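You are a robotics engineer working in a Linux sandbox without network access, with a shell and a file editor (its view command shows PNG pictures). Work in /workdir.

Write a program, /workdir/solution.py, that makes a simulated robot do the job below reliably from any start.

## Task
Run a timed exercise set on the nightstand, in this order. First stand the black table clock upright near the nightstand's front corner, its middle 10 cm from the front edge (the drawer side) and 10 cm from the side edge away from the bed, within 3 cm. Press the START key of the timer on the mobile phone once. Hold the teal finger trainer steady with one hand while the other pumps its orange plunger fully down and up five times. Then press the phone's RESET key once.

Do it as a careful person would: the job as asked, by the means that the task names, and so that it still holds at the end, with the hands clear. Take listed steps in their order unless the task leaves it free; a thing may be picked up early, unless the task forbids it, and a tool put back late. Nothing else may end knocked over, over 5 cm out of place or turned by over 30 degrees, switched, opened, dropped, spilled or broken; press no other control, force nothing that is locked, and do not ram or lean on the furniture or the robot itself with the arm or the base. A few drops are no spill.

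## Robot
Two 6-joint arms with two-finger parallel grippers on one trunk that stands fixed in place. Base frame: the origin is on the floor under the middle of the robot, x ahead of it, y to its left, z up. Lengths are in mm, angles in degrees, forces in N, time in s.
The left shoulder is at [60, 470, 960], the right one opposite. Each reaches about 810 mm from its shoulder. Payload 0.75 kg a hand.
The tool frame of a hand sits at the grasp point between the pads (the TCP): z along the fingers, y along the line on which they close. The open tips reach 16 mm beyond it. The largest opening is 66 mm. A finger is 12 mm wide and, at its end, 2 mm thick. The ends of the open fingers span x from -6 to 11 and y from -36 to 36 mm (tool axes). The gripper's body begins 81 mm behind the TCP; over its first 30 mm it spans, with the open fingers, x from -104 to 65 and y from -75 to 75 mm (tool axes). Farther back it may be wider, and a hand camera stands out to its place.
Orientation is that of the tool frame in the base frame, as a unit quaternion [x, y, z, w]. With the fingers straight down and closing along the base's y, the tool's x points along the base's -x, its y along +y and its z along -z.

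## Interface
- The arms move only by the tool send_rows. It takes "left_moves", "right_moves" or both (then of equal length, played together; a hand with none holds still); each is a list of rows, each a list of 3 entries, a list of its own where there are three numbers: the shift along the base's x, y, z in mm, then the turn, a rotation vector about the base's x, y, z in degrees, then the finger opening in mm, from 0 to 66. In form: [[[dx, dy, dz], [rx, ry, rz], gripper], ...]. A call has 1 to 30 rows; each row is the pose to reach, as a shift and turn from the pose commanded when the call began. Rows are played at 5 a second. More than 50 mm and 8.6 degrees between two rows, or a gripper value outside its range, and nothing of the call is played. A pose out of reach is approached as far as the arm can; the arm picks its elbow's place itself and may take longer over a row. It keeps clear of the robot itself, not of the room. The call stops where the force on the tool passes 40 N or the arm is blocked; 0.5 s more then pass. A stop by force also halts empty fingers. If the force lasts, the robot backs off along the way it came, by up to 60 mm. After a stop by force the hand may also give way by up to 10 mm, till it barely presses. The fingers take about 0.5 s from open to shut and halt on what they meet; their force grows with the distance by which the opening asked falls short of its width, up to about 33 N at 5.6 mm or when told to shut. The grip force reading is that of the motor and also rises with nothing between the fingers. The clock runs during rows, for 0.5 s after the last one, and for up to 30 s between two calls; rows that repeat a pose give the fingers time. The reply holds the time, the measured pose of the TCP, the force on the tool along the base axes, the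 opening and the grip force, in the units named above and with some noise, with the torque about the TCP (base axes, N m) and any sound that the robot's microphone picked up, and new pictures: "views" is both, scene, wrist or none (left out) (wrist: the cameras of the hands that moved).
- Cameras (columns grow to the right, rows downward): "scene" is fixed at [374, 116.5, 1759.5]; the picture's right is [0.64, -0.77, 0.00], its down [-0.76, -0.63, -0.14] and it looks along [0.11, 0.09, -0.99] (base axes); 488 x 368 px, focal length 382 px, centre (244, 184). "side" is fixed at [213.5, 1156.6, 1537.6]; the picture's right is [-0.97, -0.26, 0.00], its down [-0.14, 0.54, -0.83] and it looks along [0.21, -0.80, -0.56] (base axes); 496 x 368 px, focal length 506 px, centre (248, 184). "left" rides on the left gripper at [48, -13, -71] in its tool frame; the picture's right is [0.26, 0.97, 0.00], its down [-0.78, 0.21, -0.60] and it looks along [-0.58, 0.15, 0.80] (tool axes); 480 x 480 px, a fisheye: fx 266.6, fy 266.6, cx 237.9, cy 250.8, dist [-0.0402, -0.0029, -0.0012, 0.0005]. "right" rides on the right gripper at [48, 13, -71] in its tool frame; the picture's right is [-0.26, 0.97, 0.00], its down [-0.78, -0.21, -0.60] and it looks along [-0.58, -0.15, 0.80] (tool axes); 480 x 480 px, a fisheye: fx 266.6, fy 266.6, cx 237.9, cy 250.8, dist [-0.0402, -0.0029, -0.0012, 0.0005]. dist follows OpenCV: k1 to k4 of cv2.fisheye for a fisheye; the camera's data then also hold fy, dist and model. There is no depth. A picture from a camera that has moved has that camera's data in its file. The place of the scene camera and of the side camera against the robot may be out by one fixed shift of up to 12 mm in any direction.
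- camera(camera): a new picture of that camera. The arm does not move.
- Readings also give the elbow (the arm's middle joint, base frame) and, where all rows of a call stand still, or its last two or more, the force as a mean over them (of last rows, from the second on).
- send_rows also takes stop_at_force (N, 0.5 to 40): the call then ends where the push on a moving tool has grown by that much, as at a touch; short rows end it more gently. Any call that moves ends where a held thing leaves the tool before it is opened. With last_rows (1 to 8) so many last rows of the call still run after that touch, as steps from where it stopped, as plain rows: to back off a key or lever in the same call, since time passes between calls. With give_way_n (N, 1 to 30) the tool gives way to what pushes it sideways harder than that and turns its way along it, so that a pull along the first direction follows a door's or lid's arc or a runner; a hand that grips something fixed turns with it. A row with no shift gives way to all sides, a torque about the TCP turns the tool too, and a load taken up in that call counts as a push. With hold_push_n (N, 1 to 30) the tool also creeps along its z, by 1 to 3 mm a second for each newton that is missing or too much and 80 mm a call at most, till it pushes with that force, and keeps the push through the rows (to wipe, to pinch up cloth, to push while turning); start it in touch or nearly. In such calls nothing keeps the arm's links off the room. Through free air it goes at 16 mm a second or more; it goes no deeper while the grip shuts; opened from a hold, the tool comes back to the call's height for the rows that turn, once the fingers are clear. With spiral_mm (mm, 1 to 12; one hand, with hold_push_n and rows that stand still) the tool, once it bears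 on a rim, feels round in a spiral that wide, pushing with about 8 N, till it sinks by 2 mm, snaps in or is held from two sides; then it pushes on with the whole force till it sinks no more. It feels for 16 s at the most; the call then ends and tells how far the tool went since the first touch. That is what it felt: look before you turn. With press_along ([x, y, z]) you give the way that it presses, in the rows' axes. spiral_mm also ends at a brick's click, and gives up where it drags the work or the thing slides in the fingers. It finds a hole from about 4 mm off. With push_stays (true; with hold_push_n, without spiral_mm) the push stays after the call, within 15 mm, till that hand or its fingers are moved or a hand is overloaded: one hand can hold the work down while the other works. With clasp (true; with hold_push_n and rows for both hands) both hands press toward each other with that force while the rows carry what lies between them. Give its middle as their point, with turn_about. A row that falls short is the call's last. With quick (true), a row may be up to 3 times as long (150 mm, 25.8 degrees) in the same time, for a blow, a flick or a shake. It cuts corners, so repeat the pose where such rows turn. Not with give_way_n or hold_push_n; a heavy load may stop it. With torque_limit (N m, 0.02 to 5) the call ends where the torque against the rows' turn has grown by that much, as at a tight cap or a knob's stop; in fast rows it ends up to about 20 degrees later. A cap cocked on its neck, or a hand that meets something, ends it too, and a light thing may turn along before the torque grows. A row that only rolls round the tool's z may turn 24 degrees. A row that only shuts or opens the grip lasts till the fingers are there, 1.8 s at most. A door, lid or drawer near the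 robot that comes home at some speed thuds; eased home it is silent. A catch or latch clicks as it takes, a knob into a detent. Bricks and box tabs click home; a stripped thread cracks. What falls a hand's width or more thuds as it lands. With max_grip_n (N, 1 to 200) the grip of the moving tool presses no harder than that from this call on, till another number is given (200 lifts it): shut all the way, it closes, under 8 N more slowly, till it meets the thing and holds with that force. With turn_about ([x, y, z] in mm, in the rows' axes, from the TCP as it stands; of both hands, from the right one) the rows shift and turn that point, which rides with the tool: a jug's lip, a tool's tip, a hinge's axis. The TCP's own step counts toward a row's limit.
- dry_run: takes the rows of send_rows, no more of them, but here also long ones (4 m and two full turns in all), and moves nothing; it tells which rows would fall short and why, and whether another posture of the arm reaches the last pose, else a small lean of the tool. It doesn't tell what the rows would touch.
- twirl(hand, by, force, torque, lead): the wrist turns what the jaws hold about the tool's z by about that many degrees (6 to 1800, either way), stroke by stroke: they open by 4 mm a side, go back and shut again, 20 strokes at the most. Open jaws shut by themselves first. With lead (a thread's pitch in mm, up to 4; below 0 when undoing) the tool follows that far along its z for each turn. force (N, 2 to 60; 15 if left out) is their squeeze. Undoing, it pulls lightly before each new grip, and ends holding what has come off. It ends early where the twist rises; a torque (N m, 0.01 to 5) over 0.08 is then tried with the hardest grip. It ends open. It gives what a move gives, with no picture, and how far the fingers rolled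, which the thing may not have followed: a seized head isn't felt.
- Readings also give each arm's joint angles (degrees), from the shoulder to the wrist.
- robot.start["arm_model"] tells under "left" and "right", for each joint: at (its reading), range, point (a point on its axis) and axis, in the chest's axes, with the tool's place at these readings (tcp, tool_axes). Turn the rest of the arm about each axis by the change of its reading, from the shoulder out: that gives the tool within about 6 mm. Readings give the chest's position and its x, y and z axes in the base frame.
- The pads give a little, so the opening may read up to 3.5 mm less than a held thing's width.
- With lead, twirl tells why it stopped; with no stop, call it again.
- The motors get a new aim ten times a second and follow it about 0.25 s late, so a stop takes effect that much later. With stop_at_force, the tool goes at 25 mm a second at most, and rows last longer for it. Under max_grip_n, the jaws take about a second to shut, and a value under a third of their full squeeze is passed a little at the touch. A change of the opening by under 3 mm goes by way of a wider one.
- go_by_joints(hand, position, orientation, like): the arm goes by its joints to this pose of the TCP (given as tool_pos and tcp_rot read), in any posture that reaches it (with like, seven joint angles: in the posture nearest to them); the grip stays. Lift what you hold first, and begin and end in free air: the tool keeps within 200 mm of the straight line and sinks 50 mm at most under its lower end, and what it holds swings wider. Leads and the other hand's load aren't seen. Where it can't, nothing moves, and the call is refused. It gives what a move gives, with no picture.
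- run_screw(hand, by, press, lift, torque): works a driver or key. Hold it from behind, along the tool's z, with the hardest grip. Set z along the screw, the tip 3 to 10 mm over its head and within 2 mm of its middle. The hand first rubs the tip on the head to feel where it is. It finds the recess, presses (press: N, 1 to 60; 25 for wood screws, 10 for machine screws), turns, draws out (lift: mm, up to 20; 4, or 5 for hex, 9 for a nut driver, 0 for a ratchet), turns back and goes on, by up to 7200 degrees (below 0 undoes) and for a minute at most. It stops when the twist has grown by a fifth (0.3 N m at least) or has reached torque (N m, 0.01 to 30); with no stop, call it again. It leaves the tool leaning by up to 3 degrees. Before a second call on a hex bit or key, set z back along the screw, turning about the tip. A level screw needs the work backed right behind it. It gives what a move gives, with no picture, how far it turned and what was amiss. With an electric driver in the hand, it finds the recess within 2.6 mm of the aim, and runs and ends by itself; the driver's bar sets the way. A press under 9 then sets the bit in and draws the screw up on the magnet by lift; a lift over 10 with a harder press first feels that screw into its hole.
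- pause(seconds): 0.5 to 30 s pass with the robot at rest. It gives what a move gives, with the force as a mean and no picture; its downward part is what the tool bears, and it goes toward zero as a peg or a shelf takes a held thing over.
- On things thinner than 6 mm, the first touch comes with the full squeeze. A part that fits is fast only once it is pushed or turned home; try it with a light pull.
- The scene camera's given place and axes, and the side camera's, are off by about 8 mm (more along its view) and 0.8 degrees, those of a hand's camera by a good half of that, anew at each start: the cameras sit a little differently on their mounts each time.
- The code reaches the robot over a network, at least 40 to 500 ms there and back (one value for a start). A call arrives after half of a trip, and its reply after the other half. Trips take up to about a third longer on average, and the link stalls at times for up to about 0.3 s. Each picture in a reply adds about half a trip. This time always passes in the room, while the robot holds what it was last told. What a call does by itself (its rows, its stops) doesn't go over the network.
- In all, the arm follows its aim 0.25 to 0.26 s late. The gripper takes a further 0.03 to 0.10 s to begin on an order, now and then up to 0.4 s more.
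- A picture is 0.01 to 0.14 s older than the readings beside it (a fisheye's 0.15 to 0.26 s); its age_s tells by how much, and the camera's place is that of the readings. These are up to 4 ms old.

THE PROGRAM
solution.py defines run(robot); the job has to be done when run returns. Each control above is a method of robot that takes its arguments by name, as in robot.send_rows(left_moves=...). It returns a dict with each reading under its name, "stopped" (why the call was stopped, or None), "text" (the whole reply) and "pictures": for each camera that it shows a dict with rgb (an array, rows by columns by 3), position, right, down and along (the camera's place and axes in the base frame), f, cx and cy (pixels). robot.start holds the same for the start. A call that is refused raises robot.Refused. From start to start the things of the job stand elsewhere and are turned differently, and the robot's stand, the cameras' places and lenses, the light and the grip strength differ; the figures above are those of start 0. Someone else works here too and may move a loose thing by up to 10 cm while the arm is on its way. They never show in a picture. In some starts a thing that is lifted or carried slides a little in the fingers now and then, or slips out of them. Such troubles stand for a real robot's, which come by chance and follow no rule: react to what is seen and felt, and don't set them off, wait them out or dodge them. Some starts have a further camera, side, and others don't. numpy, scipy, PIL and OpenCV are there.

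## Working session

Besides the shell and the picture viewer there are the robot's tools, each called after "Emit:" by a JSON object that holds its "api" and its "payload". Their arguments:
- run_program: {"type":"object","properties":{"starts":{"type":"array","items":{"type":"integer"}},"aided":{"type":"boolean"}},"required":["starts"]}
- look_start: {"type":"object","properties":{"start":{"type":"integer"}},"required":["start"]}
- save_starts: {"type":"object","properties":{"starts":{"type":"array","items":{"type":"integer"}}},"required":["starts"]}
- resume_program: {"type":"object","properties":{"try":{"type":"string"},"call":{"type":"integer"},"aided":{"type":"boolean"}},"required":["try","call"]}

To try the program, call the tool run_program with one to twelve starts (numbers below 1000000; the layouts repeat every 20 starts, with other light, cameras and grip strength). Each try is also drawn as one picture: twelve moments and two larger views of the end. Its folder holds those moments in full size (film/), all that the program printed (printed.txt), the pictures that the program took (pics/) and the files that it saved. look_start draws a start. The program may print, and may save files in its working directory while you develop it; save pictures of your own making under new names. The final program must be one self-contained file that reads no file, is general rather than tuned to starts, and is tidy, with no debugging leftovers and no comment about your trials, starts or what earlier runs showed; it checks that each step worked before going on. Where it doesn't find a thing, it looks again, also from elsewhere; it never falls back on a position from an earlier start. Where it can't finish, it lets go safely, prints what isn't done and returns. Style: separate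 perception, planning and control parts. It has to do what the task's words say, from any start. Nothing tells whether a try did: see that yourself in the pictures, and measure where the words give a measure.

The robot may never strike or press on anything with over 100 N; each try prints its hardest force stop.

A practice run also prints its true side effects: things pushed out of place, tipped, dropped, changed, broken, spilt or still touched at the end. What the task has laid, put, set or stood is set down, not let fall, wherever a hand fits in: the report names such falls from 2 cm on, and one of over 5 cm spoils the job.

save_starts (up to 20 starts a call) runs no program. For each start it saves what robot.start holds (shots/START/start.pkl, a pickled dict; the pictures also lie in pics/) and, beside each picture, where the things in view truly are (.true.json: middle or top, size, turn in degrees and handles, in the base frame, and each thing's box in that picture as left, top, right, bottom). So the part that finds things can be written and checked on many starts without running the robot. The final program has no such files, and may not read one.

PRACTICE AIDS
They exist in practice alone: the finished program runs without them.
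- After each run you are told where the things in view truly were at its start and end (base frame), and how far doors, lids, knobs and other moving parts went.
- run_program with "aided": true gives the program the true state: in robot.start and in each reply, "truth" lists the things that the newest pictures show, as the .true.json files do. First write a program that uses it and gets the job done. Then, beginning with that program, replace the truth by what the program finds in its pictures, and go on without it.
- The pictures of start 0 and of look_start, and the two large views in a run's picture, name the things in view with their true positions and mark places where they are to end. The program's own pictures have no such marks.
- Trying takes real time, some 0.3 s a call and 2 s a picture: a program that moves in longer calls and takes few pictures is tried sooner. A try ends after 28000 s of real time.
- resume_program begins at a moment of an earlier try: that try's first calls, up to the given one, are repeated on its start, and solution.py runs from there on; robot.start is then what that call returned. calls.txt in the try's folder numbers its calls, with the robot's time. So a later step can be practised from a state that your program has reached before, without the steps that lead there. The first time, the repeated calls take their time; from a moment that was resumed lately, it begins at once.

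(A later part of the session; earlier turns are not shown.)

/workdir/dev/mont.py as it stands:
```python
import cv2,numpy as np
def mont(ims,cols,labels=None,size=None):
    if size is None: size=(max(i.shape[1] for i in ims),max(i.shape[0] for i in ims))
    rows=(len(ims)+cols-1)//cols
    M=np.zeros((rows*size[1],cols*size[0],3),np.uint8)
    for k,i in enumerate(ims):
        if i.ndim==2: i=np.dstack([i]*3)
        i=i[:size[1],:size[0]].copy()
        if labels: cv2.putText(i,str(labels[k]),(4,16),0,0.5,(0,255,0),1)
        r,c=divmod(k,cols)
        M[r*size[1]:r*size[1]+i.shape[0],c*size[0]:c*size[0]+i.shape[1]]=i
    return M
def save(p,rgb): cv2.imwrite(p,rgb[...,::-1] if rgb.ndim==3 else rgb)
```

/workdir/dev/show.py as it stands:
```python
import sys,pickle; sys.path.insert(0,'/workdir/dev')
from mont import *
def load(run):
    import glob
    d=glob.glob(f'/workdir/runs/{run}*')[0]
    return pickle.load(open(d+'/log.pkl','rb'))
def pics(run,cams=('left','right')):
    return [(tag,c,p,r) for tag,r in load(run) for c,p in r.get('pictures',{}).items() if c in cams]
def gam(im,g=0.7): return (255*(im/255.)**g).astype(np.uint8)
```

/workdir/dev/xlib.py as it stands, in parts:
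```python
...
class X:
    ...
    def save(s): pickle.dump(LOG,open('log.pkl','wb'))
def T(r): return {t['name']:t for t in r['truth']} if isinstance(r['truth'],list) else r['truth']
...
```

```bash
cd /workdir; mkdir -p src; cat > src/p1_vision.py <<'E'
# =============================================================================
# Perception: pictures, and outline models fitted to them
# =============================================================================

# Ways in which the inside of an outline differs from its surroundings, as weights on R, G, B.
CONTRASTS = {
    'bright': [(.33, .33, .33)],
    'dark': [(-.33, -.33, -.33)],
    'screen': [(-.25, .2, .7)],
    'teal': [(-1.4, 1.2, .4)],
    'orange': [(1., -.35, -.35)],
    'lacquer': [(-.45, -.45, -.45), (.25, .25, .25)],
    'tabletop': [(-.33, -.33, -.33), (-.6, -1., 2.2)],
}
DIRECTIONS = 16


class Part:
    """A convex piece of a thing: a solid, or a flat patch with its corners counter-clockwise.

    With far_edges, only edges that the camera sees from the inner side are used."""

    def __init__(self, corners, contrast=None, flat=False, far_edges=False):
        self.corners = np.array(corners, float)
        self.contrast, self.flat, self.far_edges = contrast, flat, far_edges
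        if flat:
            self.normal = unit(np.cross(self.corners, np.roll(self.corners, -1, 0)).sum(0))
        else:
            self.faces = np.unique(ConvexHull(self.corners).equations.round(3), axis=0)

    def rim(self, eye):
        """The corners of the outline seen from eye, counter-clockwise; None if it is turned away."""
        rays = self.corners - eye
        along = unit(rays.mean(0))
        if self.flat:
            return self.corners if along @ self.normal < -0.2 else None
        if (rays @ along).min() < 1:
            return None
        across = unit(np.cross(along, np.eye(3)[np.argmin(abs(along))]))
        seen = rays @ np.stack([across, np.cross(across, along)], 1) / (rays @ along)[:, None]
        return self.corners[cv2.convexHull(np.float32(1000 * seen), returnPoints=False).ravel()]

    def hides(self, points, eye):
        """Which of the points lie behind or in this solid, seen from eye."""
        height = points @ self.faces[:, :3].T + self.faces[:, 3] + 0.7
        rate = (eye - points) @ self.faces[:, :3].T
        crossing = -height / np.where(abs(rate) < 1e-9, 1e-9, rate)
        enter = np.where(rate < 0, crossing, 0).max(1).clip(0)
        return enter < np.where(rate >= 0, crossing, 1).min(1)


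class Thing:
    """A model standing on the tabletop; pose is its x, y and turn."""

    def __init__(self, name, parts, pose=(0, 0, 0), symmetry=360):
        self.name, self.parts, self.symmetry = name, parts, symmetry
        self.pose = np.array(pose, float)

    def at(self, pose):
        return Thing(self.name, self.parts, pose, self.symmetry)

    def world(self, points):
        return np.asarray(points, float) @ yawed(self.pose[2]).T + (*self.pose[:2], TOP_HEIGHT)

    def local(self, points):
        return (np.asarray(points, float) - (*self.pose[:2], TOP_HEIGHT)) @ yawed(self.pose[2])


class View:
    """A picture and its camera.

    error (shift, then turn about pivot) corrects the camera's pose; it is believed to lie within
    doubt of expected."""

    def __init__(self, picture, position, axes, pivot, expected, doubt):
        self.image = cv2.GaussianBlur(np.float32(picture['rgb']), (0, 0), 0.6)
        self.level = cv2.GaussianBlur(self.image.mean(2), (0, 0), 4) + 20
        self.focal, self.centre = picture['f'], np.array([picture['cx'], picture['cy']])
        self.distortion = picture['dist'] if picture.get('model') == 'fisheye' else None
        self.position, self.axes, self.pivot = position, axes, pivot
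        self.expected, self.doubt = np.array(expected, float), np.array(doubt, float)
        self.error = self.expected.copy()
        self.usable = np.zeros(self.level.shape, np.uint8)
        self.usable[3:-3, 3:-3] = 1
        if self.distortion is not None:
            rows, columns = np.indices(self.level.shape)
            self.usable[np.hypot(columns - self.centre[0], rows - self.centre[1]) > FISHEYE_RADIUS] = 0
        self._edge_maps = {}

    def pose(self, error=None):
        error = self.error if error is None else error
        turn = rotation(error[3:])
        return self.pivot + error[:3] + turn @ (self.position - self.pivot), turn @ self.axes

    def project(self, points, error=None):
        position, axes = self.pose(error)
        ray = (points - position) @ axes
        if self.distortion is None:
            return ray[..., :2] / np.maximum(ray[..., 2:], 1) * self.focal + self.centre
        radius = np.hypot(ray[..., 0], ray[..., 1]) + 1e-9
        angle = np.arctan2(radius, ray[..., 2])
        bend = np.polyval([*self.distortion[::-1], 1], np.minimum(angle, 1.5) ** 2)
        return ray[..., :2] * (self.focal * angle * bend / radius)[..., None] + self.centre

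    def index(self, pixels):
        rows, columns = self.level.shape
        return (pixels[..., 1] + .5).clip(0, rows - 1).astype(int), (pixels[..., 0] + .5).clip(0, columns - 1).astype(int)

    def colours(self, pixels):
        return cv2.remap(self.image, np.float32(pixels), None, cv2.INTER_LINEAR, borderMode=cv2.BORDER_REPLICATE)

    def blank(self, points, margin):
        """Leave out the part of the picture that the hull of these points covers."""
        hull = cv2.convexHull(self.project(points).clip(-2000, 2000).astype(np.int32))
        cv2.fillConvexPoly(self.usable, hull, 0)
        cv2.polylines(self.usable, [hull], True, 0, 2 * margin)

    def edge_map(self, contrast, spread):
        """Per direction, how clear an edge of this contrast lies within spread pixels (0 to 1)."""
        if (contrast, spread) not in self._edge_maps:
            maps = np.zeros((DIRECTIONS, *self.level.shape), np.float32)
            for weights in CONTRASTS[contrast]:
                feature = cv2.GaussianBlur(self.image @ np.float32(weights), (0, 0), 0.7)
                dx, dy = (-cv2.Sobel(feature, cv2.CV_32F, *order) / 3 / self.level for order in ((1, 0), (0, 1)))
                size = np.hypot(dx, dy) + 1e-6
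                clear = clarity(size) * self.usable
                for k, angle in enumerate(np.arange(DIRECTIONS) * 2 * np.pi / DIRECTIONS):
                    cosine = np.maximum((dx * float(np.cos(angle)) + dy * float(np.sin(angle))) / size, 0)
                    maps[k] = np.maximum(maps[k], clear * np.square(np.square(np.square(cosine))))
            disc = cv2.getStructuringElement(cv2.MORPH_ELLIPSE, (2 * spread + 1,) * 2)
            maps = np.array([cv2.GaussianBlur(cv2.dilate(m, disc), (0, 0), spread / 2) for m in maps])
            maps[:, self.usable == 0] = 0.3
            self._edge_maps[contrast, spread] = maps
        return self._edge_maps[contrast, spread]


def clarity(step):
    """Maps a colour step, relative to the local brightness, to 0..1."""
    return step ** 2 / (step ** 2 + 0.17 ** 2)


def outline(view, thing, others=(), spacing=4):
    """Unhidden points on the thing's outlines, their tangents (its own frame) and contrasts."""
    eye = view.pose()[0]
    own_eye = thing.local(eye)
    points, tangents, contrasts = [np.zeros((0, 3))], [np.zeros((0, 3))], []
    for part in thing.parts:
        rim = part.rim(own_eye) if part.contrast else None
        if rim is None:
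            continue
        sides = np.roll(rim, -1, 0) - rim
        ends = np.cumsum(np.linalg.norm(sides, axis=1))
        step = max(spacing * np.linalg.norm(rim.mean(0) - own_eye) / view.focal, ends[-1] / 200)
        run = np.arange(step / 2, ends[-1], step)
        side = np.searchsorted(ends, run)
        tangent = unit(sides[side])
        point = rim[side] + sides[side] - tangent * (ends[side] - run)[:, None]
        shown = np.ones(len(run), bool)
        if part.far_edges:
            shown = ((own_eye - point) * np.cross(tangent, part.normal)).sum(1) < 30
        for solid in thing.parts:
            if solid is not part and not solid.flat:
                shown &= ~solid.hides(point, own_eye)
        for other in others:
            for solid in other.parts:
                if other.name != thing.name and not solid.flat:
                    shown &= ~solid.hides(other.local(thing.world(point)), other.local(eye))
        points.append(point[shown])
        tangents.append(tangent[shown])
        contrasts += [part.contrast] * int(shown.sum())
    return np.concatenate(points), np.concatenate(tangents), np.array(contrasts, str)


def in_picture(view, points, tangents):
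    """Pixels of outline points, and the outward normals there."""
    pixels = view.project(points)
    along = unit(view.project(points + 0.1 * tangents) - pixels)
    return pixels, np.stack([-along[..., 1], along[..., 0]], -1)


def nearest_edges(view, pixels, normals, contrasts, reach):
    """For each pixel, the offset along its normal of the best edge within reach, and its clarity."""
    offsets = np.arange(-reach - 1.5, reach + 1.6, 0.5)
    lines = pixels[:, None] + normals[:, None] * offsets[:, None]
    along = normals[:, None, ::-1] * (1, -1)
    profile = sum(view.colours(lines + k * along) for k in (-1.5, 0, 1.5)) / 3
    step = (profile[:, :-4] - profile[:, 4:]) * 1.3 / view.level[view.index(pixels)][:, None, None]
    response = np.zeros(step.shape[:2])
    for contrast in set(contrasts):
        chosen = contrasts == contrast
        response[chosen] = (step[chosen] @ np.transpose(CONTRASTS[contrast])).max(2)
    before, peak, after = response[:, :-2], response[:, 1:-1], response[:, 2:]
    offsets = offsets[3:-3]
    clear = clarity(peak) * (peak > np.maximum(before, 0)) * (peak >= after) * view.usable[view.index(lines[:, 3:-3])]
    best = (clear * np.sqrt(abs(peak)) ** 0.5 * np.exp(-(offsets / reach) ** 2)).argmax(1)
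    pick = np.arange(len(best)), best
    bend = np.maximum(2 * peak[pick] - before[pick] - after[pick], 1e-6)
    return offsets[best] + (0.25 * (after[pick] - before[pick]) / bend).clip(-.25, .25), clear[pick]


def matched_outline(view, thing, others, reach):
    """The usable outline points (own frame), their pixels and normals, edge offsets and clarities."""
    points, tangents, contrasts = outline(view, thing, others)
    pixels, normals = in_picture(view, thing.world(points), tangents @ yawed(thing.pose[2]).T)
    shown = view.usable[view.index(pixels)] > 0
    if shown.sum() < 4:
        return None
    edges = nearest_edges(view, pixels[shown], normals[shown], contrasts[shown], reach)
    return points[shown], pixels[shown], normals[shown], *edges


def fit(views, things, free, reaches=(8, 6, 4, 3, 2.5, 2.5), others=()):
    """Adjusts the views' errors and the poses of the free things till the outlines lie on edges."""
    size = 6 * len(views) + 3 * len(free)
    for reach in reaches:
        rows, offsets, clarities = [np.zeros((0, size))], [[]], [[]]
        for v, view in enumerate(views):
            for thing in things:
                match = matched_outline(view, thing, [*things, *others], reach)
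                if match is None:
                    continue
                points, pixels, normals, offset, clear = match
                moved = {6 * v + k: view.project(thing.world(points), view.error + 0.01 * np.eye(6)[k]) for k in range(6)}
                for k in range(3 if thing in free else 0):
                    nudged = thing.at(thing.pose + 0.01 * np.eye(3)[k])
                    moved[6 * len(views) + 3 * free.index(thing) + k] = view.project(nudged.world(points))
                rows.append(np.zeros((len(points), size)))
                for column, shifted in moved.items():
                    rows[-1][:, column] = ((shifted - pixels) * normals).sum(1) / 0.01
                offsets.append(offset)
                clarities.append(clear)
        rows, offsets, clarities = map(np.concatenate, (rows, offsets, clarities))
        stiffness = np.concatenate([view.doubt for view in views] + [[30., 30., 20.]] * len(free)) ** -2.
        pull = np.concatenate([view.expected - view.error for view in views] + [np.zeros(3 * len(free))])
        change, scale = np.zeros(size), reach / 3
        for _ in range(5):
            weights = clarities / (1 + ((offsets - rows @ change) / scale) ** 2) / (2 + 2 * scale ** 2)
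            change = np.linalg.solve(rows.T * weights @ rows + np.diag(stiffness), rows.T * weights @ offsets + stiffness * pull)
        for v, view in enumerate(views):
            view.error = view.error + change[6 * v:6 * v + 6]
        for thing, step in zip(free, change[6 * len(views):].reshape(-1, 3)):
            thing.pose = thing.pose + step


def agreement(views, thing, others=()):
    """The share of the thing's outline that lies on a clear edge; little outline in view counts less."""
    found, count = 0., 12
    for view in views:
        match = matched_outline(view, thing, others, 3)
        if match is not None:
            found += (match[4] * np.exp(-(match[3] / 1.8) ** 2)).sum()
            count += len(match[4])
    return found / count


def candidates(views, thing, middle, radius, turns, step, count):
    """The most promising distinct poses of the thing within radius of middle."""
    tiles = int(np.ceil(radius / 70))
    centres = (np.arange(tiles) * 2 + 1 - tiles) * radius / tiles
    within = np.arange(-radius / tiles + step / 2, radius / tiles, step)
    grid = np.stack(np.meshgrid(within, within, [0.]), -1).reshape(-1, 3)
    poses, scores = [], []
    for x, y, turn in itertools.product(centres, centres, turns):
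        guess = thing.at((middle[0] + x, middle[1] + y, turn))
        total, used = np.zeros(len(grid)), 4
        for view in views:
            distance = np.linalg.norm(view.pose()[0] - guess.world((0, 0, 0)))
            spread = 2 ** int(np.clip(np.round(np.log2(0.6 * step * view.focal / distance)), 1, 3))
            points, tangents, contrasts = outline(view, guess, spacing=9)
            points, tangents = guess.world(points), tangents @ yawed(turn).T
            normals = in_picture(view, points, tangents)[1]
            direction = np.round(np.arctan2(normals[:, 1], normals[:, 0]) * DIRECTIONS / 2 / np.pi).astype(int)
            for contrast in set(contrasts):
                chosen = contrasts == contrast
                rows, columns = view.index(view.project(points[chosen] + grid[:, None]))
                total += view.edge_map(contrast, spread)[direction[chosen] % DIRECTIONS, rows, columns].sum(1)
            used += len(points)
        poses.append(guess.pose + grid)
        scores.append(total / used)
    poses, scores, best = np.concatenate(poses), np.concatenate(scores), []
    for _ in range(count):
        best.append(poses[scores.argmax()])
        close = np.linalg.norm(poses[:, :2] - best[-1][:2], axis=1) < 2 * step
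        scores[close & (abs(wrapped(poses[:, 2] - best[-1][2], thing.symmetry)) < 25)] = -1
    return best


def best_fit(views, thing, poses, others=(), reaches=(10, 7, 5, 3, 2.5, 2.5)):
    """Fits from each pose and keeps the best: returns the placed thing and its agreement."""
    initial, results = [view.error for view in views], []
    for pose in poses:
        guess = thing.at(pose)
        fit(views, [guess, *others], [guess], reaches)
        results.append((agreement(views, guess, others), guess, [view.error for view in views]))
        for view, error in zip(views, initial):
            view.error = error
    score, guess, errors = max(results, key=lambda result: result[0])
    for view, error in zip(views, errors):
        view.error = error
    return guess, score
E
cat > src/p0_head.py <<'E'
"""Runs a timed exercise set on a nightstand with a two-armed robot.

Lengths are in mm, angles in degrees, forces in N.
"""
import itertools

import cv2
import numpy as np
from scipy.spatial import ConvexHull
from scipy.spatial.transform import Rotation

UP = np.array([0., 0., 1.])
TOP_HEIGHT = 735.
FISHEYE_RADIUS = 262


def unit(vectors):
    return vectors / (np.linalg.norm(vectors, axis=-1, keepdims=True) + 1e-12)


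def rotation(vector):
    return cv2.Rodrigues(np.radians(np.asarray(vector, float)))[0]


def turn_between(old, new):
    return Rotation.from_matrix(new @ old.T).as_rotvec(degrees=True)


def yawed(angle):
    return rotation((0, 0, angle))


def wrapped(angle, period=360):
    return (angle + period / 2) % period - period / 2


E
cat > dev/V.py <<'E'
import sys,glob; sys.path.insert(0,'/workdir/dev')
from show import *
for f in sorted(glob.glob('/workdir/src/p[0-2]*.py')): exec(compile(open(f).read(),f,'exec'))
np.set_printoptions(suppress=True,linewidth=200,precision=2)
E
cat > dev/fingercal.py <<'E'
from V import *
def toolview(p,r,h):
    R=Rotation.from_quat(r[h+'_tcp_rot']).as_matrix(); t=np.array(r[h+'_tool_pos'])
    A=Rotation.from_matrix(np.stack([p['right'],p['down'],p['along']],1)).as_matrix()
    pos=R.T@(p['position']-t)
    v=View(p,pos,R.T@A,pos,np.zeros(6),[4,4,4,.35,.35,.35]); v.gap=r[h+'_finger_gap']; return v
G={}
for run in sorted(glob.glob('runs/00[4-6]*')):
    for tag,h,p,r in pics(run[5:]):
        if tag.startswith('fin'): G.setdefault((run[5:],h),[]).append(toolview(p,r,h))
for h in('left','right'):
    P=np.array([v.position for k in G if k[1]==h for v in G[k]]); print(h,P.mean(0),P.std(0),np.mean([v.axes for k in G if k[1]==h for v in G[k]],0).T.round(4).tolist())
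    print(np.mean([np.std([v.position for v in G[k]],0) for k in G if k[1]==h],0))
def verts(s,side,gap):
    s=s[:9] if side<0 else s[9:]
    V=np.array([[s[7],s[8],-25],[s[0],s[1]+s[2],16],[s[0],s[1],16],[s[3],s[1],s[4]],[s[5],s[6],-40]]); V[:,1]=side*(V[:,1]+gap/2); return V
def samples(s,gap):
    P=[];T=[]
    for side in(-1,1):
        V=verts(s,side,gap)
        for i,j,t in((0,1,np.linspace(.1,.95,14)),(2,3,np.linspace(.2,.8,6)),(3,4,np.linspace(.05,.9,14))):
            if i and gap<25 : continue
            P.append(V[i]+(V[j]-V[i])*t[:,None]); T.append(np.tile(-side*-unit(V[j]-V[i]),(len(t),1)))
    return np.concatenate(P),np.concatenate(T)
s0=np.tile([11,0,1,1,16,-20,6.6,20,18.],2); s=s0.copy(); K=list(G); M=np.zeros((len(K),6))
for rng in(30,25,20,15,12,8,5,3,3,3,3):
    rows=[];off=[];cl=[]
    for i,k in enumerate(K):
        for v in G[k]:
            v.error=M[i]; P,T=samples(s,v.gap); px,n=in_picture(v,P,T)
            o,c=nearest_edges(v,px,n,np.array(['dark']*len(P)),rng)
            Jm=np.zeros((len(P),18+6*len(K)))
            for a in range(18): Jm[:,a]=((v.project(samples(s+.01*np.eye(18)[a],v.gap)[0])-px)*n).sum(1)/.01
            for a in range(6): Jm[:,18+6*i+a]=((v.project(P,M[i]+.01*np.eye(6)[a])-px)*n).sum(1)/.01
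            rows.append(Jm);off.append(o);cl.append(c)
    rows,off,cl=map(np.concatenate,(rows,off,cl))
    st=np.r_[np.tile([5,3,2,5,1,30,9,9,9.],2)*(1 if rng<10 else .02),np.tile([3,3,3,.3,.3,.3],len(K))]**-2.; pull=np.r_[s0-s,-M.ravel()]; ch=np.zeros(len(st))
    for _ in range(5):
        w=cl/(1+((off-rows@ch)/(rng/4))**2); ch=np.linalg.solve(rows.T*w@rows+np.diag(st),rows.T*w@off+st*pull)
    s=s+ch[:18]; M=M+ch[18:].reshape(-1,6)
    if rng<6: print(rng,s,np.median(abs(off)).round(2),np.percentile(abs(off),90).round(2),cl.mean().round(2))
for h in('left','right'):
    m=M[[k[1]==h for k in K]]; print(h,m.mean(0),m.std(0),abs(m).max(0))
pickle.dump(dict(zip(K,M)),open('dev/mounts.pkl','wb'))
E
time python3 dev/fingercal.py
```

```text
left [ 49.06 -12.78 -70.22] [0.47 0.22 0.38] [[0.2561, 0.9666, -0.0001], [-0.7756, 0.2054, -0.5969], [-0.577, 0.153, 0.8023]]
[0.09 0.11 0.08]
right [ 47.86  12.66 -70.93] [0.28 0.48 0.47] [[-0.2556, 0.9668, -0.0002], [-0.7758, -0.2052, -0.5967], [-0.5769, -0.1524, 0.8025]]
[0.09 0.08 0.09]
5 [ 10.45  -0.43   0.14  -2.09  15.59  -6.78   5.02  18.82  17.33  10.57   0.3   -0.24   0.28  16.01 -18.88   5.46  19.02  17.66] 0.38 1.44 0.94
3 [ 10.47  -0.4    0.1   -2.01  15.57  -7.03   5.1   18.81  17.4   10.56   0.29  -0.26   0.27  15.99 -19.04   5.52  19.    17.68] 0.37 1.37 0.92
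3 [ 10.47  -0.39   0.1   -1.98  15.6   -7.12   5.1   18.8   17.42  10.56   0.29  -0.26   0.27  16.   -19.04   5.52  19.    17.69] 0.35 1.45 0.92
3 [ 10.47  -0.39   0.1   -1.97  15.62  -7.17   5.11  18.8   17.42  10.56   0.29  -0.25   0.27  16.   -19.04   5.52  18.99  17.69] 0.35 1.45 0.91
3 [ 10.47  -0.39   0.1   -1.96  15.63  -7.18   5.11  18.8   17.42  10.56   0.29  -0.25   0.27  16.   -19.04   5.52  19.    17.69] 0.35 1.45 0.92
left [-1.3  -0.41  1.12  0.14  0.03 -0.08] [3.9  2.73 4.5  0.25 0.19 0.24] [ 7.07  5.01 10.17  0.69  0.39  0.55]
right [ 1.52  0.38 -0.62 -0.15 -0.02  0.01] [2.03 2.53 4.83 0.16 0.12 0.22] [ 4.43  5.09 12.57  0.35  0.25  0.4 ]
real	0m4.915s
user	0m5.632s
sys	0m0.617s
```

```bash
cd /workdir; cat >> dev/fingercal.py <<'E'
np.set_printoptions(precision=1,linewidth=250)
for h in('left','right'):
  for g in(66,30,0):
    O=[]
    for i,k in enumerate(K):
        for v in G[k]:
            if k[1]==h and abs(v.gap-g)<1:
                v.error=M[i]; P,T=samples(s,v.gap); px,n=in_picture(v,P,T); O.append(nearest_edges(v,px,n,np.array(['dark']*len(P)),5)[0])
    print(h,g,np.median(O,0)[::2],'sd',np.median(np.std(O,0)).round(2))
ims=[]
for k in [K[3],K[4]]:
    v=G[k][0]; im=gam(v.image.clip(0,255)); P,T=samples(s,v.gap)
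    im=cv2.resize(im[150:400,40:440],None,fx=2,fy=2)
    for p in v.project(P): cv2.circle(im,(int((p[0]-40+.5)*2),int((p[1]-150+.5)*2)),1,(0,255,0),-1)
    ims.append(im)
save('dev/a.png',mont(ims,2))
E
python3 dev/fingercal.py | tail -6
```

```text
left 66 [-0.2 -0.1  0.  -0.  -0.   0.   0.   0.1  0.3  0.4 -0.8  0.9  3.2  0.1 -3.5 -1.8  1.2 -0.1 -0.  -0.1 -0.  -0.1 -0.1 -0.2 -0.  -0.1 -0.1 -0.   0.  -0.  -0.1  0.3  0.1 -0. ] sd 0.34
left 30 [ 1.5  1.5  1.4  1.3  1.2  1.1  1.1 -0.5 -0.2 -0.1 -0.5 -0.   1.   1.8 -1.9 -0.9  0.2  0.5  0.2  0.2  0.2  0.1  0.1  0.2 -0.   0.   0.1 -0.  -0.3 -0.1 -0.5 -0.5 -0.5 -0.9] sd 0.42
left 0 [-0.  -0.1 -0.1 -0.1 -0.2 -0.1 -0.1 -0.5 -0.6 -0.6 -0.6 -0.6 -0.8 -0.7] sd 0.44
right 66 [ 0.2  0.1  0.1  0.1  0.1  0.   0.1 -0.2 -0.1  0.  -2.2  0.5  3.4 -0.3 -0.5 -4.  -0.5 -0.2 -0.1  0.1  0.1  0.3  0.4  0.3 -0.1  0.   0.   0.2  0.2  0.3  0.5  0.5  0.2  0.4] sd 0.32
right 30 [ 0.2  0.2  0.1  0.2  0.1 -0.  -0.  -0.2 -0.1 -0.1 -1.6  0.4  2.5  4.5 -0.6 -3.7 -0.8  0.9  0.9  1.   0.9  0.8  0.9  0.8 -0.4 -0.2 -0.1  0.  -0.1 -0.1 -0.1 -0.1 -0.1 -0.2] sd 0.29
right 0 [-0.6 -0.7 -0.7 -0.8 -0.8 -0.9 -1.   0.  -0.1 -0.1 -0.  -0.1 -0.1  0. ] sd 0.41
```

View /workdir/dev/a.png

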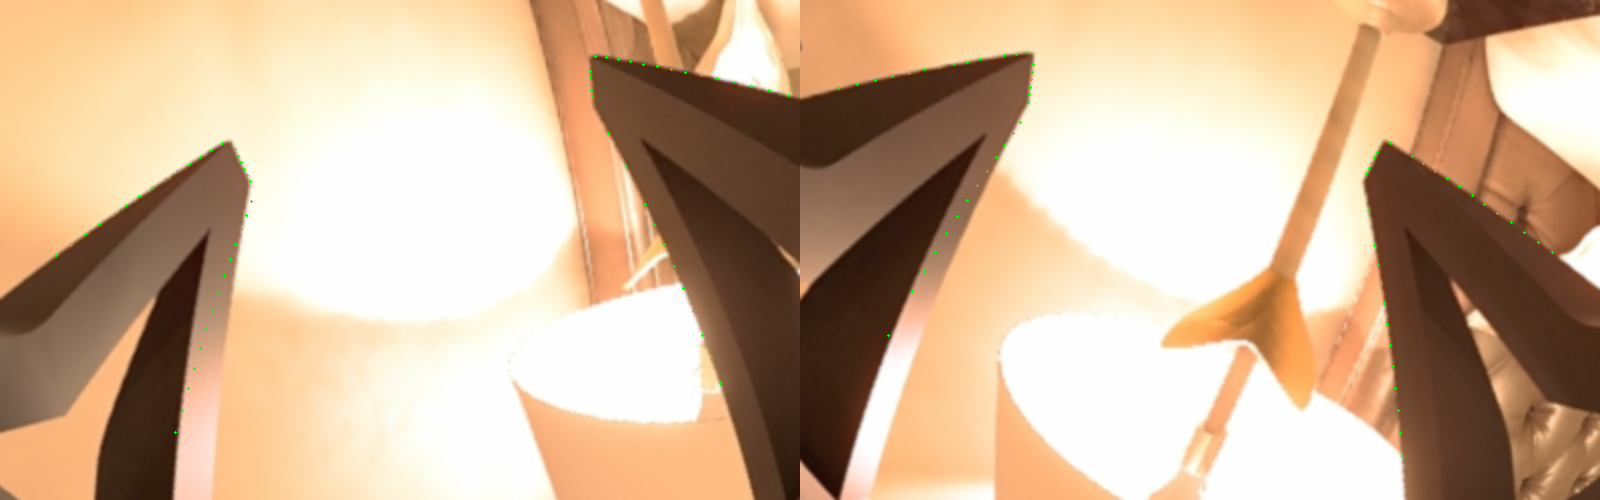

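```bash
cd /workdir; sed -i 's/    s=s\[:9\] if side<0 else s\[9:\]/    pass/; s/\[s\[0\],s\[1\]+s\[2\],16\]/[s[0]+s[9],s[1]+s[2],16]/; s/s0=np.tile(\[11,0,1,1,16,-20,6.6,20,18.\],2)/s0=np.r_[10.5,0,0,.3,16,-19,5.5,19,17.6,np.zeros(9)]/' dev/fingercal.py; python3 dev/fingercal.py | tail -9
```

```text
3 [ 10.47   0.01  -0.11   0.08  15.94 -19.24   5.24  18.78  17.55  -0.07   0.     0.     0.     0.     0.     0.     0.     0.  ] 0.31 1.23 0.91
left [-1.32 -0.69  0.83  0.17  0.04 -0.02] [3.9  2.66 4.52 0.29 0.2  0.24] [7.13 5.04 9.93 0.89 0.41 0.48]
right [ 1.42  0.15 -0.6  -0.13 -0.04  0.05] [2.02 2.55 4.8  0.16 0.13 0.23] [ 4.37  4.91 12.4   0.34  0.26  0.44]
left 66 [-0.2 -0.1  0.   0.   0.1  0.2  0.2 -0.1 -0.   0.2  0.2  0.2  0.4  0.7  0.8  0.9 -3.  -0.1 -0.  -0.1 -0.  -0.1 -0.2 -0.3 -0.1 -0.2 -0.1 -0.1 -0.  -0.1 -0.2  0.2  0.1 -0.1] sd 0.29
left 30 [ 1.5  1.4  1.4  1.3  1.2  1.2  1.1 -0.6 -0.3 -0.1 -0.  -0.2 -0.2 -0.2 -0.4 -0.7 -2.9  0.5  0.1  0.2  0.2  0.1  0.   0.1 -0.   0.1  0.1 -0.  -0.2 -0.1 -0.5 -0.6 -0.5 -0.9] sd 0.43
left 0 [ 0.  -0.   0.1  0.  -0.1 -0.1  0.1 -0.6 -0.6 -0.6 -0.7 -0.7 -0.8 -0.7] sd 0.44
right 66 [ 0.2  0.1  0.1  0.1  0.   0.   0.1 -0.  -0.1 -0.  -0.1 -0.1 -0.1 -0.1 -0.  -4.1 -4.5 -0.1 -0.1  0.1  0.2  0.3  0.3  0.3 -0.1  0.   0.   0.2  0.2  0.3  0.5  0.5  0.2  0.3] sd 0.3
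right 30 [ 0.2  0.2  0.1  0.1  0.1 -0.  -0.  -0.   0.  -0.1 -0.   0.  -0.2 -0.3 -0.3 -3.5  3.2  1.   1.   1.   0.8  0.8  0.8  0.8 -0.4 -0.2 -0.1 -0.  -0.1 -0.2 -0.1 -0.2 -0.2 -0.2] sd 0.28
right 0 [-0.6 -0.7 -0.8 -0.9 -0.9 -0.9 -1.  -0.  -0.1 -0.1 -0.1 -0.2 -0.2 -0.1] sd 0.43
```

```bash
cd /workdir; python3 - <<'E'
s=open('src/p1_vision.py').read()
a=s.index('class Part:'); b=s.index('    def hides(')
s=s[:a]+'''class Part:
    """A piece of a thing: a convex 'solid', a flat 'patch' or an open 'line'.

    Corners of patches and lines run counter-clockwise as seen. A 'slab' is a patch of which only
    those edges count that the camera sees from the inner side."""

    def __init__(self, kind, corners, contrast=None):
        self.kind, self.corners, self.contrast = kind, np.array(corners, float), contrast
        if kind == 'solid':
            self.faces = np.unique(ConvexHull(self.corners).equations.round(3), axis=0)
        else:
            self.normal = unit(np.cross(self.corners, np.roll(self.corners, -1, 0)).sum(0))

    def rim(self, eye):
        """The outline seen from eye as a counter-clockwise path; None if it is turned away."""
        rays = self.corners - eye
        along = unit(rays.mean(0))
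        if self.kind == 'line':
            return self.corners
        if self.kind != 'solid':
            return np.vstack([self.corners, self.corners[:1]]) if along @ self.normal < -0.2 else None
        if (rays @ along).min() < 1:
            return None
        across = unit(np.cross(along, np.eye(3)[np.argmin(abs(along))]))
        seen = rays @ np.stack([across, np.cross(across, along)], 1) / (rays @ along)[:, None]
        order = cv2.convexHull(np.float32(1000 * seen), returnPoints=False).ravel()
        return self.corners[[*order, order[0]]]

'''+s[b:]
s=s.replace("sides = np.roll(rim, -1, 0) - rim","sides = np.diff(rim, axis=0)").replace("if part.far_edges:","if part.kind == 'slab':").replace("not solid.flat","solid.kind == 'solid'")
open('src/p1_vision.py','w').write(s)
E
cat > dev/shapes.py <<'E'
from V import *
def oblong(length, width, radius=0., middle=(0, 0)):
    angles = np.radians(np.linspace(0, 90, 4 if radius else 1))
    corner = np.stack([length / 2 + radius * (np.cos(angles) - 1), width / 2 + radius * (np.sin(angles) - 1)], 1)
    return np.vstack([corner, corner[::-1] * (-1, 1), -corner, corner[::-1] * (1, -1)]) + middle
def circle(radius, start=0, stop=345):
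    angles = np.radians(np.arange(start, stop + 1, 15))
    return radius * np.stack([np.cos(angles), np.sin(angles)], 1)
def level(shape, *heights):
    return [(x, y, z) for z in heights for x, y in shape]
def upright(shape, *depths):
    return [(x, y, z) for y in depths for x, z in shape]
S0=dict(W=602,D=490,sl=96,sw=54,sx=-4,kl=12,kw=23,kx=52.5,ky=14,tl=75,tw=95,tr=9,tb=4,tz=4,cr=20,cz0=57,cz1=64,fl=92,fw=58,fh=14,bw=82,by0=-22,by1=22,bz=135,dr=31,dy=-25,dz=94,zr=37,zy=-27)
def models(s):
    g=type('S',(),s)
    arch=np.vstack([circle(g.bw/2,0,180)+(0,g.bz-g.bw/2),[(-g.bw/2,g.fh),(g.bw/2,g.fh)]])
    return dict(
     stand=Thing('nightstand',[Part('slab',level(oblong(g.W,g.D),0),'tabletop')],symmetry=180),
     phone=Thing('phone',[Part('patch',level(oblong(g.sl,g.sw,0,(g.sx,0)),10),'screen')]+[Part('patch',level(oblong(g.kl,g.kw,0,(g.kx,y)),11),'bright') for y in(-g.ky,g.ky)]),
     trainer=Thing('trainer',[Part('solid',level(oblong(g.tl,g.tw,g.tr),g.tz,34-g.tb)+level(oblong(g.tl-2*g.tb,g.tw-2*g.tb,g.tr-g.tb+.1),34),'teal'),Part('solid',level(circle(g.cr),g.cz0,g.cz1),'orange')],symmetry=180),
     clock=Thing('clock',[Part('solid',level(oblong(g.fl,g.fw,3),1,g.fh),'bright'),Part('solid',upright(arch,g.by0,g.by1),'lacquer'),Part('patch',upright(circle(g.dr)+(0,g.dz),g.dy),'bright')]))
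FP=np.array([(18.8,17.5,-25),(10.5,0,16),(0.1,0,16),(-19.2,5.2,-40)])
def finger_points(gap,side):
    P=np.array([(10.5,0,16),(0,0,16),(-26,6,-60),(-26,30,-60),(22,22,-38),(33,2,-48),(33,29,-48),(33,2,-58),(33,29,-58),(25,2,-75),(25,32,-75),(-26,6,-75)],float)
    P[:,1]=side*(P[:,1]+gap/2); t=np.linspace(0,1,5)[:,None,None,None]
    return (P[:,None]*t+P[None]*(1-t)).reshape(-1,3)
def mkview(p,r,c,mount=np.zeros(6)):
    A=Rotation.from_matrix(np.stack([p['right'],p['down'],p['along']],1)).as_matrix(); pos=np.array(p['position'])
    if c in('scene','side'): return View(p,pos,A,pos,np.zeros(6),[9,9,11,.6,.6,.6])
    R=Rotation.from_quat(r[c+'_tcp_rot']).as_matrix(); t=np.array(r[c+'_tool_pos'])
    v=View(p,pos+R@mount[:3],R@rotation(mount[3:])@R.T@A,t,np.zeros(6),[6,6,6,2.5,2.5,2.5]); v.tool=(t,R)
    for side in(-1,1): v.blank(finger_points(r[c+'_finger_gap'],side)@R.T+t,4)
    return v
def true_poses(T,s=S0):
    f=lambda k:(*T[k]['centre'][:2],T[k]['yaw'])
    top=np.array(T['nightstand top']['top'][:2])+np.array([.7071,-.7071])*(s['D']/2-110)
    return dict(stand=(*top,45),phone=f('mobile phone'),trainer=f('finger press trainer'),clock=f('table clock'))
def draw(v,things,k=1):
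    im=cv2.resize(gam(v.image.clip(0,255)),None,fx=k,fy=k); im[cv2.resize(v.usable,None,fx=k,fy=k)==0]//=2
    for t in things:
        m=matched_outline(v,t,things,3)
        if m is None: continue
        for p,o,c in zip(m[1],m[3],m[4]): cv2.circle(im,(int((p[0]+.5)*k),int((p[1]+.5)*k)),1,(0,255,0) if c*np.exp(-(o/1.8)**2)>.4 else (255,0,0),-1 if k>1 else 0)
    return im
def dataset(pat='00[56]*'):
    M=pickle.load(open('dev/mounts.pkl','rb')); out=[]
    for run in sorted(glob.glob('runs/'+pat)):
        T={}
        for tag,r in load(run[5:]):
            for t in r.get('truth',[]): T[t['name']]=t
        for tag,c,p,r in pics(run[5:],('left','right','scene','side')):
            if tag in('start','fin0','fin30'): continue
            out.append((run[5:],tag,c,p,r,M.get((run[5:],c)),T))
    return out
E
cat > dev/t.py <<'E'
from shapes import *
import time
D=dataset('006_start[49]'); ims=[];L=[]
for run,tag,c,p,r,m,T in D:
    v=mkview(p,r,c,m); th=[t.at(true_poses(T)[k]) for k,t in models(S0).items()]
    t0=time.time(); fit([v],th,[],(25,20,15,10,7,5,3,3)); 
    print(run,tag,c,v.error.round(1),[round(agreement([v],t,th),2) for t in th],round(time.time()-t0,2))
    if run.endswith('9') and tag in('survey','c70','k60','ltr'): ims.append(draw(v,th));L.append(tag)
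save('dev/a.png',mont(ims,4,L))
E
python3 dev/t.py | sed 's/np.float64//g'
```

```text
006_start4 survey scene [-5.2  4.1  4.   0.1  0.2 -0.1] [(0.36), (0.73), (0.59), (0.72)] 0.06
006_start4 survey right [ 2.9  4.2  6.5  3.5  4.7 -5.6] [(0.29), (0.64), (0.48), (0.7)] 0.06
006_start4 survey left [11.1  9.5  1.3  0.5  1.6 -0.9] [(0.37), (0.47), (0.61), (0.46)] 0.07
006_start4 survey side [-4.9 -4.6  5.8 -0.2  0.8 -0.1] [(0.17), (0.66), (0.6), (0.65)] 0.06
006_start4 fin66 right [ 1.2  1.2  3.7  5.3  4.6 -4.3] [(0.24), (0.61), (0.23), (0.71)] 0.06
006_start4 fin66 left [10.4  5.5 -1.2  0.9  1.1 -2.1] [(0.34), (0.72), (0.6), (0.57)] 0.07
006_start4 c130 right [ 5.4 -4.9  1.6  5.7  4.3 -5.5] [(0.38), (0.72), (0.37), (0.59)] 0.08
006_start4 c130 left [10.   8.   3.3  0.4  1.7 -1.4] [(0.41), (0.56), (0.52), (0.46)] 0.07
006_start4 c70 right [ 6.8 -4.5  1.3  5.7  4.1 -5.3] [(0.38), (0.75), (0.4), (0.6)] 0.08
006_start4 rtr right [-1.1 -2.5  2.7  4.7  3.7 -6.5] [(0.53), (0.75), (0.48), (0.76)] 0.08
006_start4 k130 left [-1.6  1.3 -1.4  1.6 -0.7 -1.1] [(0.08), (0.79), (0.32), (0.53)] 0.07
006_start4 k60 left [ 1.  -0.  -0.7  2.  -0.9 -1.2] [(0.0), (0.71), (0.18), (0.6)] 0.08
006_start4 ltr left [ 8.6 -1.2  1.9  1.5  1.9 -1.7] [(0.13), (0.53), (0.56), (0.56)] 0.07
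006_start9 survey scene [ 3.7  6.8 -2.1  0.1 -0.2 -0.9] [(0.31), (0.71), (0.67), (0.71)] 0.07
006_start9 survey right [ 4.   4.   1.7 -0.7  1.   1.6] [(0.39), (0.53), (0.44), (0.75)] 0.07
006_start9 survey left [ 4.2 11.7  1.4 -1.   2.1  0.3] [(0.38), (0.34), (0.58), (0.61)] 0.07
006_start9 survey side [  6.  -30.4 -45.5  -1.    0.8   0.1] [(0.44), (0.32), (0.38), (0.52)] 0.07
006_start9 fin66 right [ 4.5  3.4  9.5 -2.1  2.2 -0. ] [(0.29), (0.69), (0.28), (0.72)] 0.07
006_start9 fin66 left [11.8  8.6 -3.9 -1.2  1.2 -1.5] [(0.37), (0.7), (0.51), (0.6)] 0.07
006_start9 c130 right [ 3.7 -3.1  0.9 -0.9  0.4  0.7] [(0.35), (0.75), (0.54), (0.59)] 0.07
006_start9 c130 left [ 3.6  7.6  7.3 -0.8  2.8  0.7] [(0.48), (0.43), (0.54), (0.46)] 0.06
006_start9 c70 right [ 5.  -1.8  0.5 -0.8  0.5  0.9] [(0.31), (0.77), (0.52), (0.58)] 0.08
006_start9 rtr right [-1.8 -0.4  2.  -0.2 -0.7  1.1] [(0.35), (0.72), (0.47), (0.69)] 0.08
006_start9 k130 left [ 1.6 -0.1 -1.9  0.6  0.4 -0.6] [(0.07), (0.78), (0.44), (0.59)] 0.08
006_start9 k60 left [ 1.4  0.3 -0.8  0.6 -0.6 -0.3] [0.0, (0.68), (0.16), (0.54)] 0.07
006_start9 ltr left [ 6.  -4.1  3.8  1.6  2.1 -0.5] [(0.09), (0.38), (0.5), (0.59)] 0.08
```

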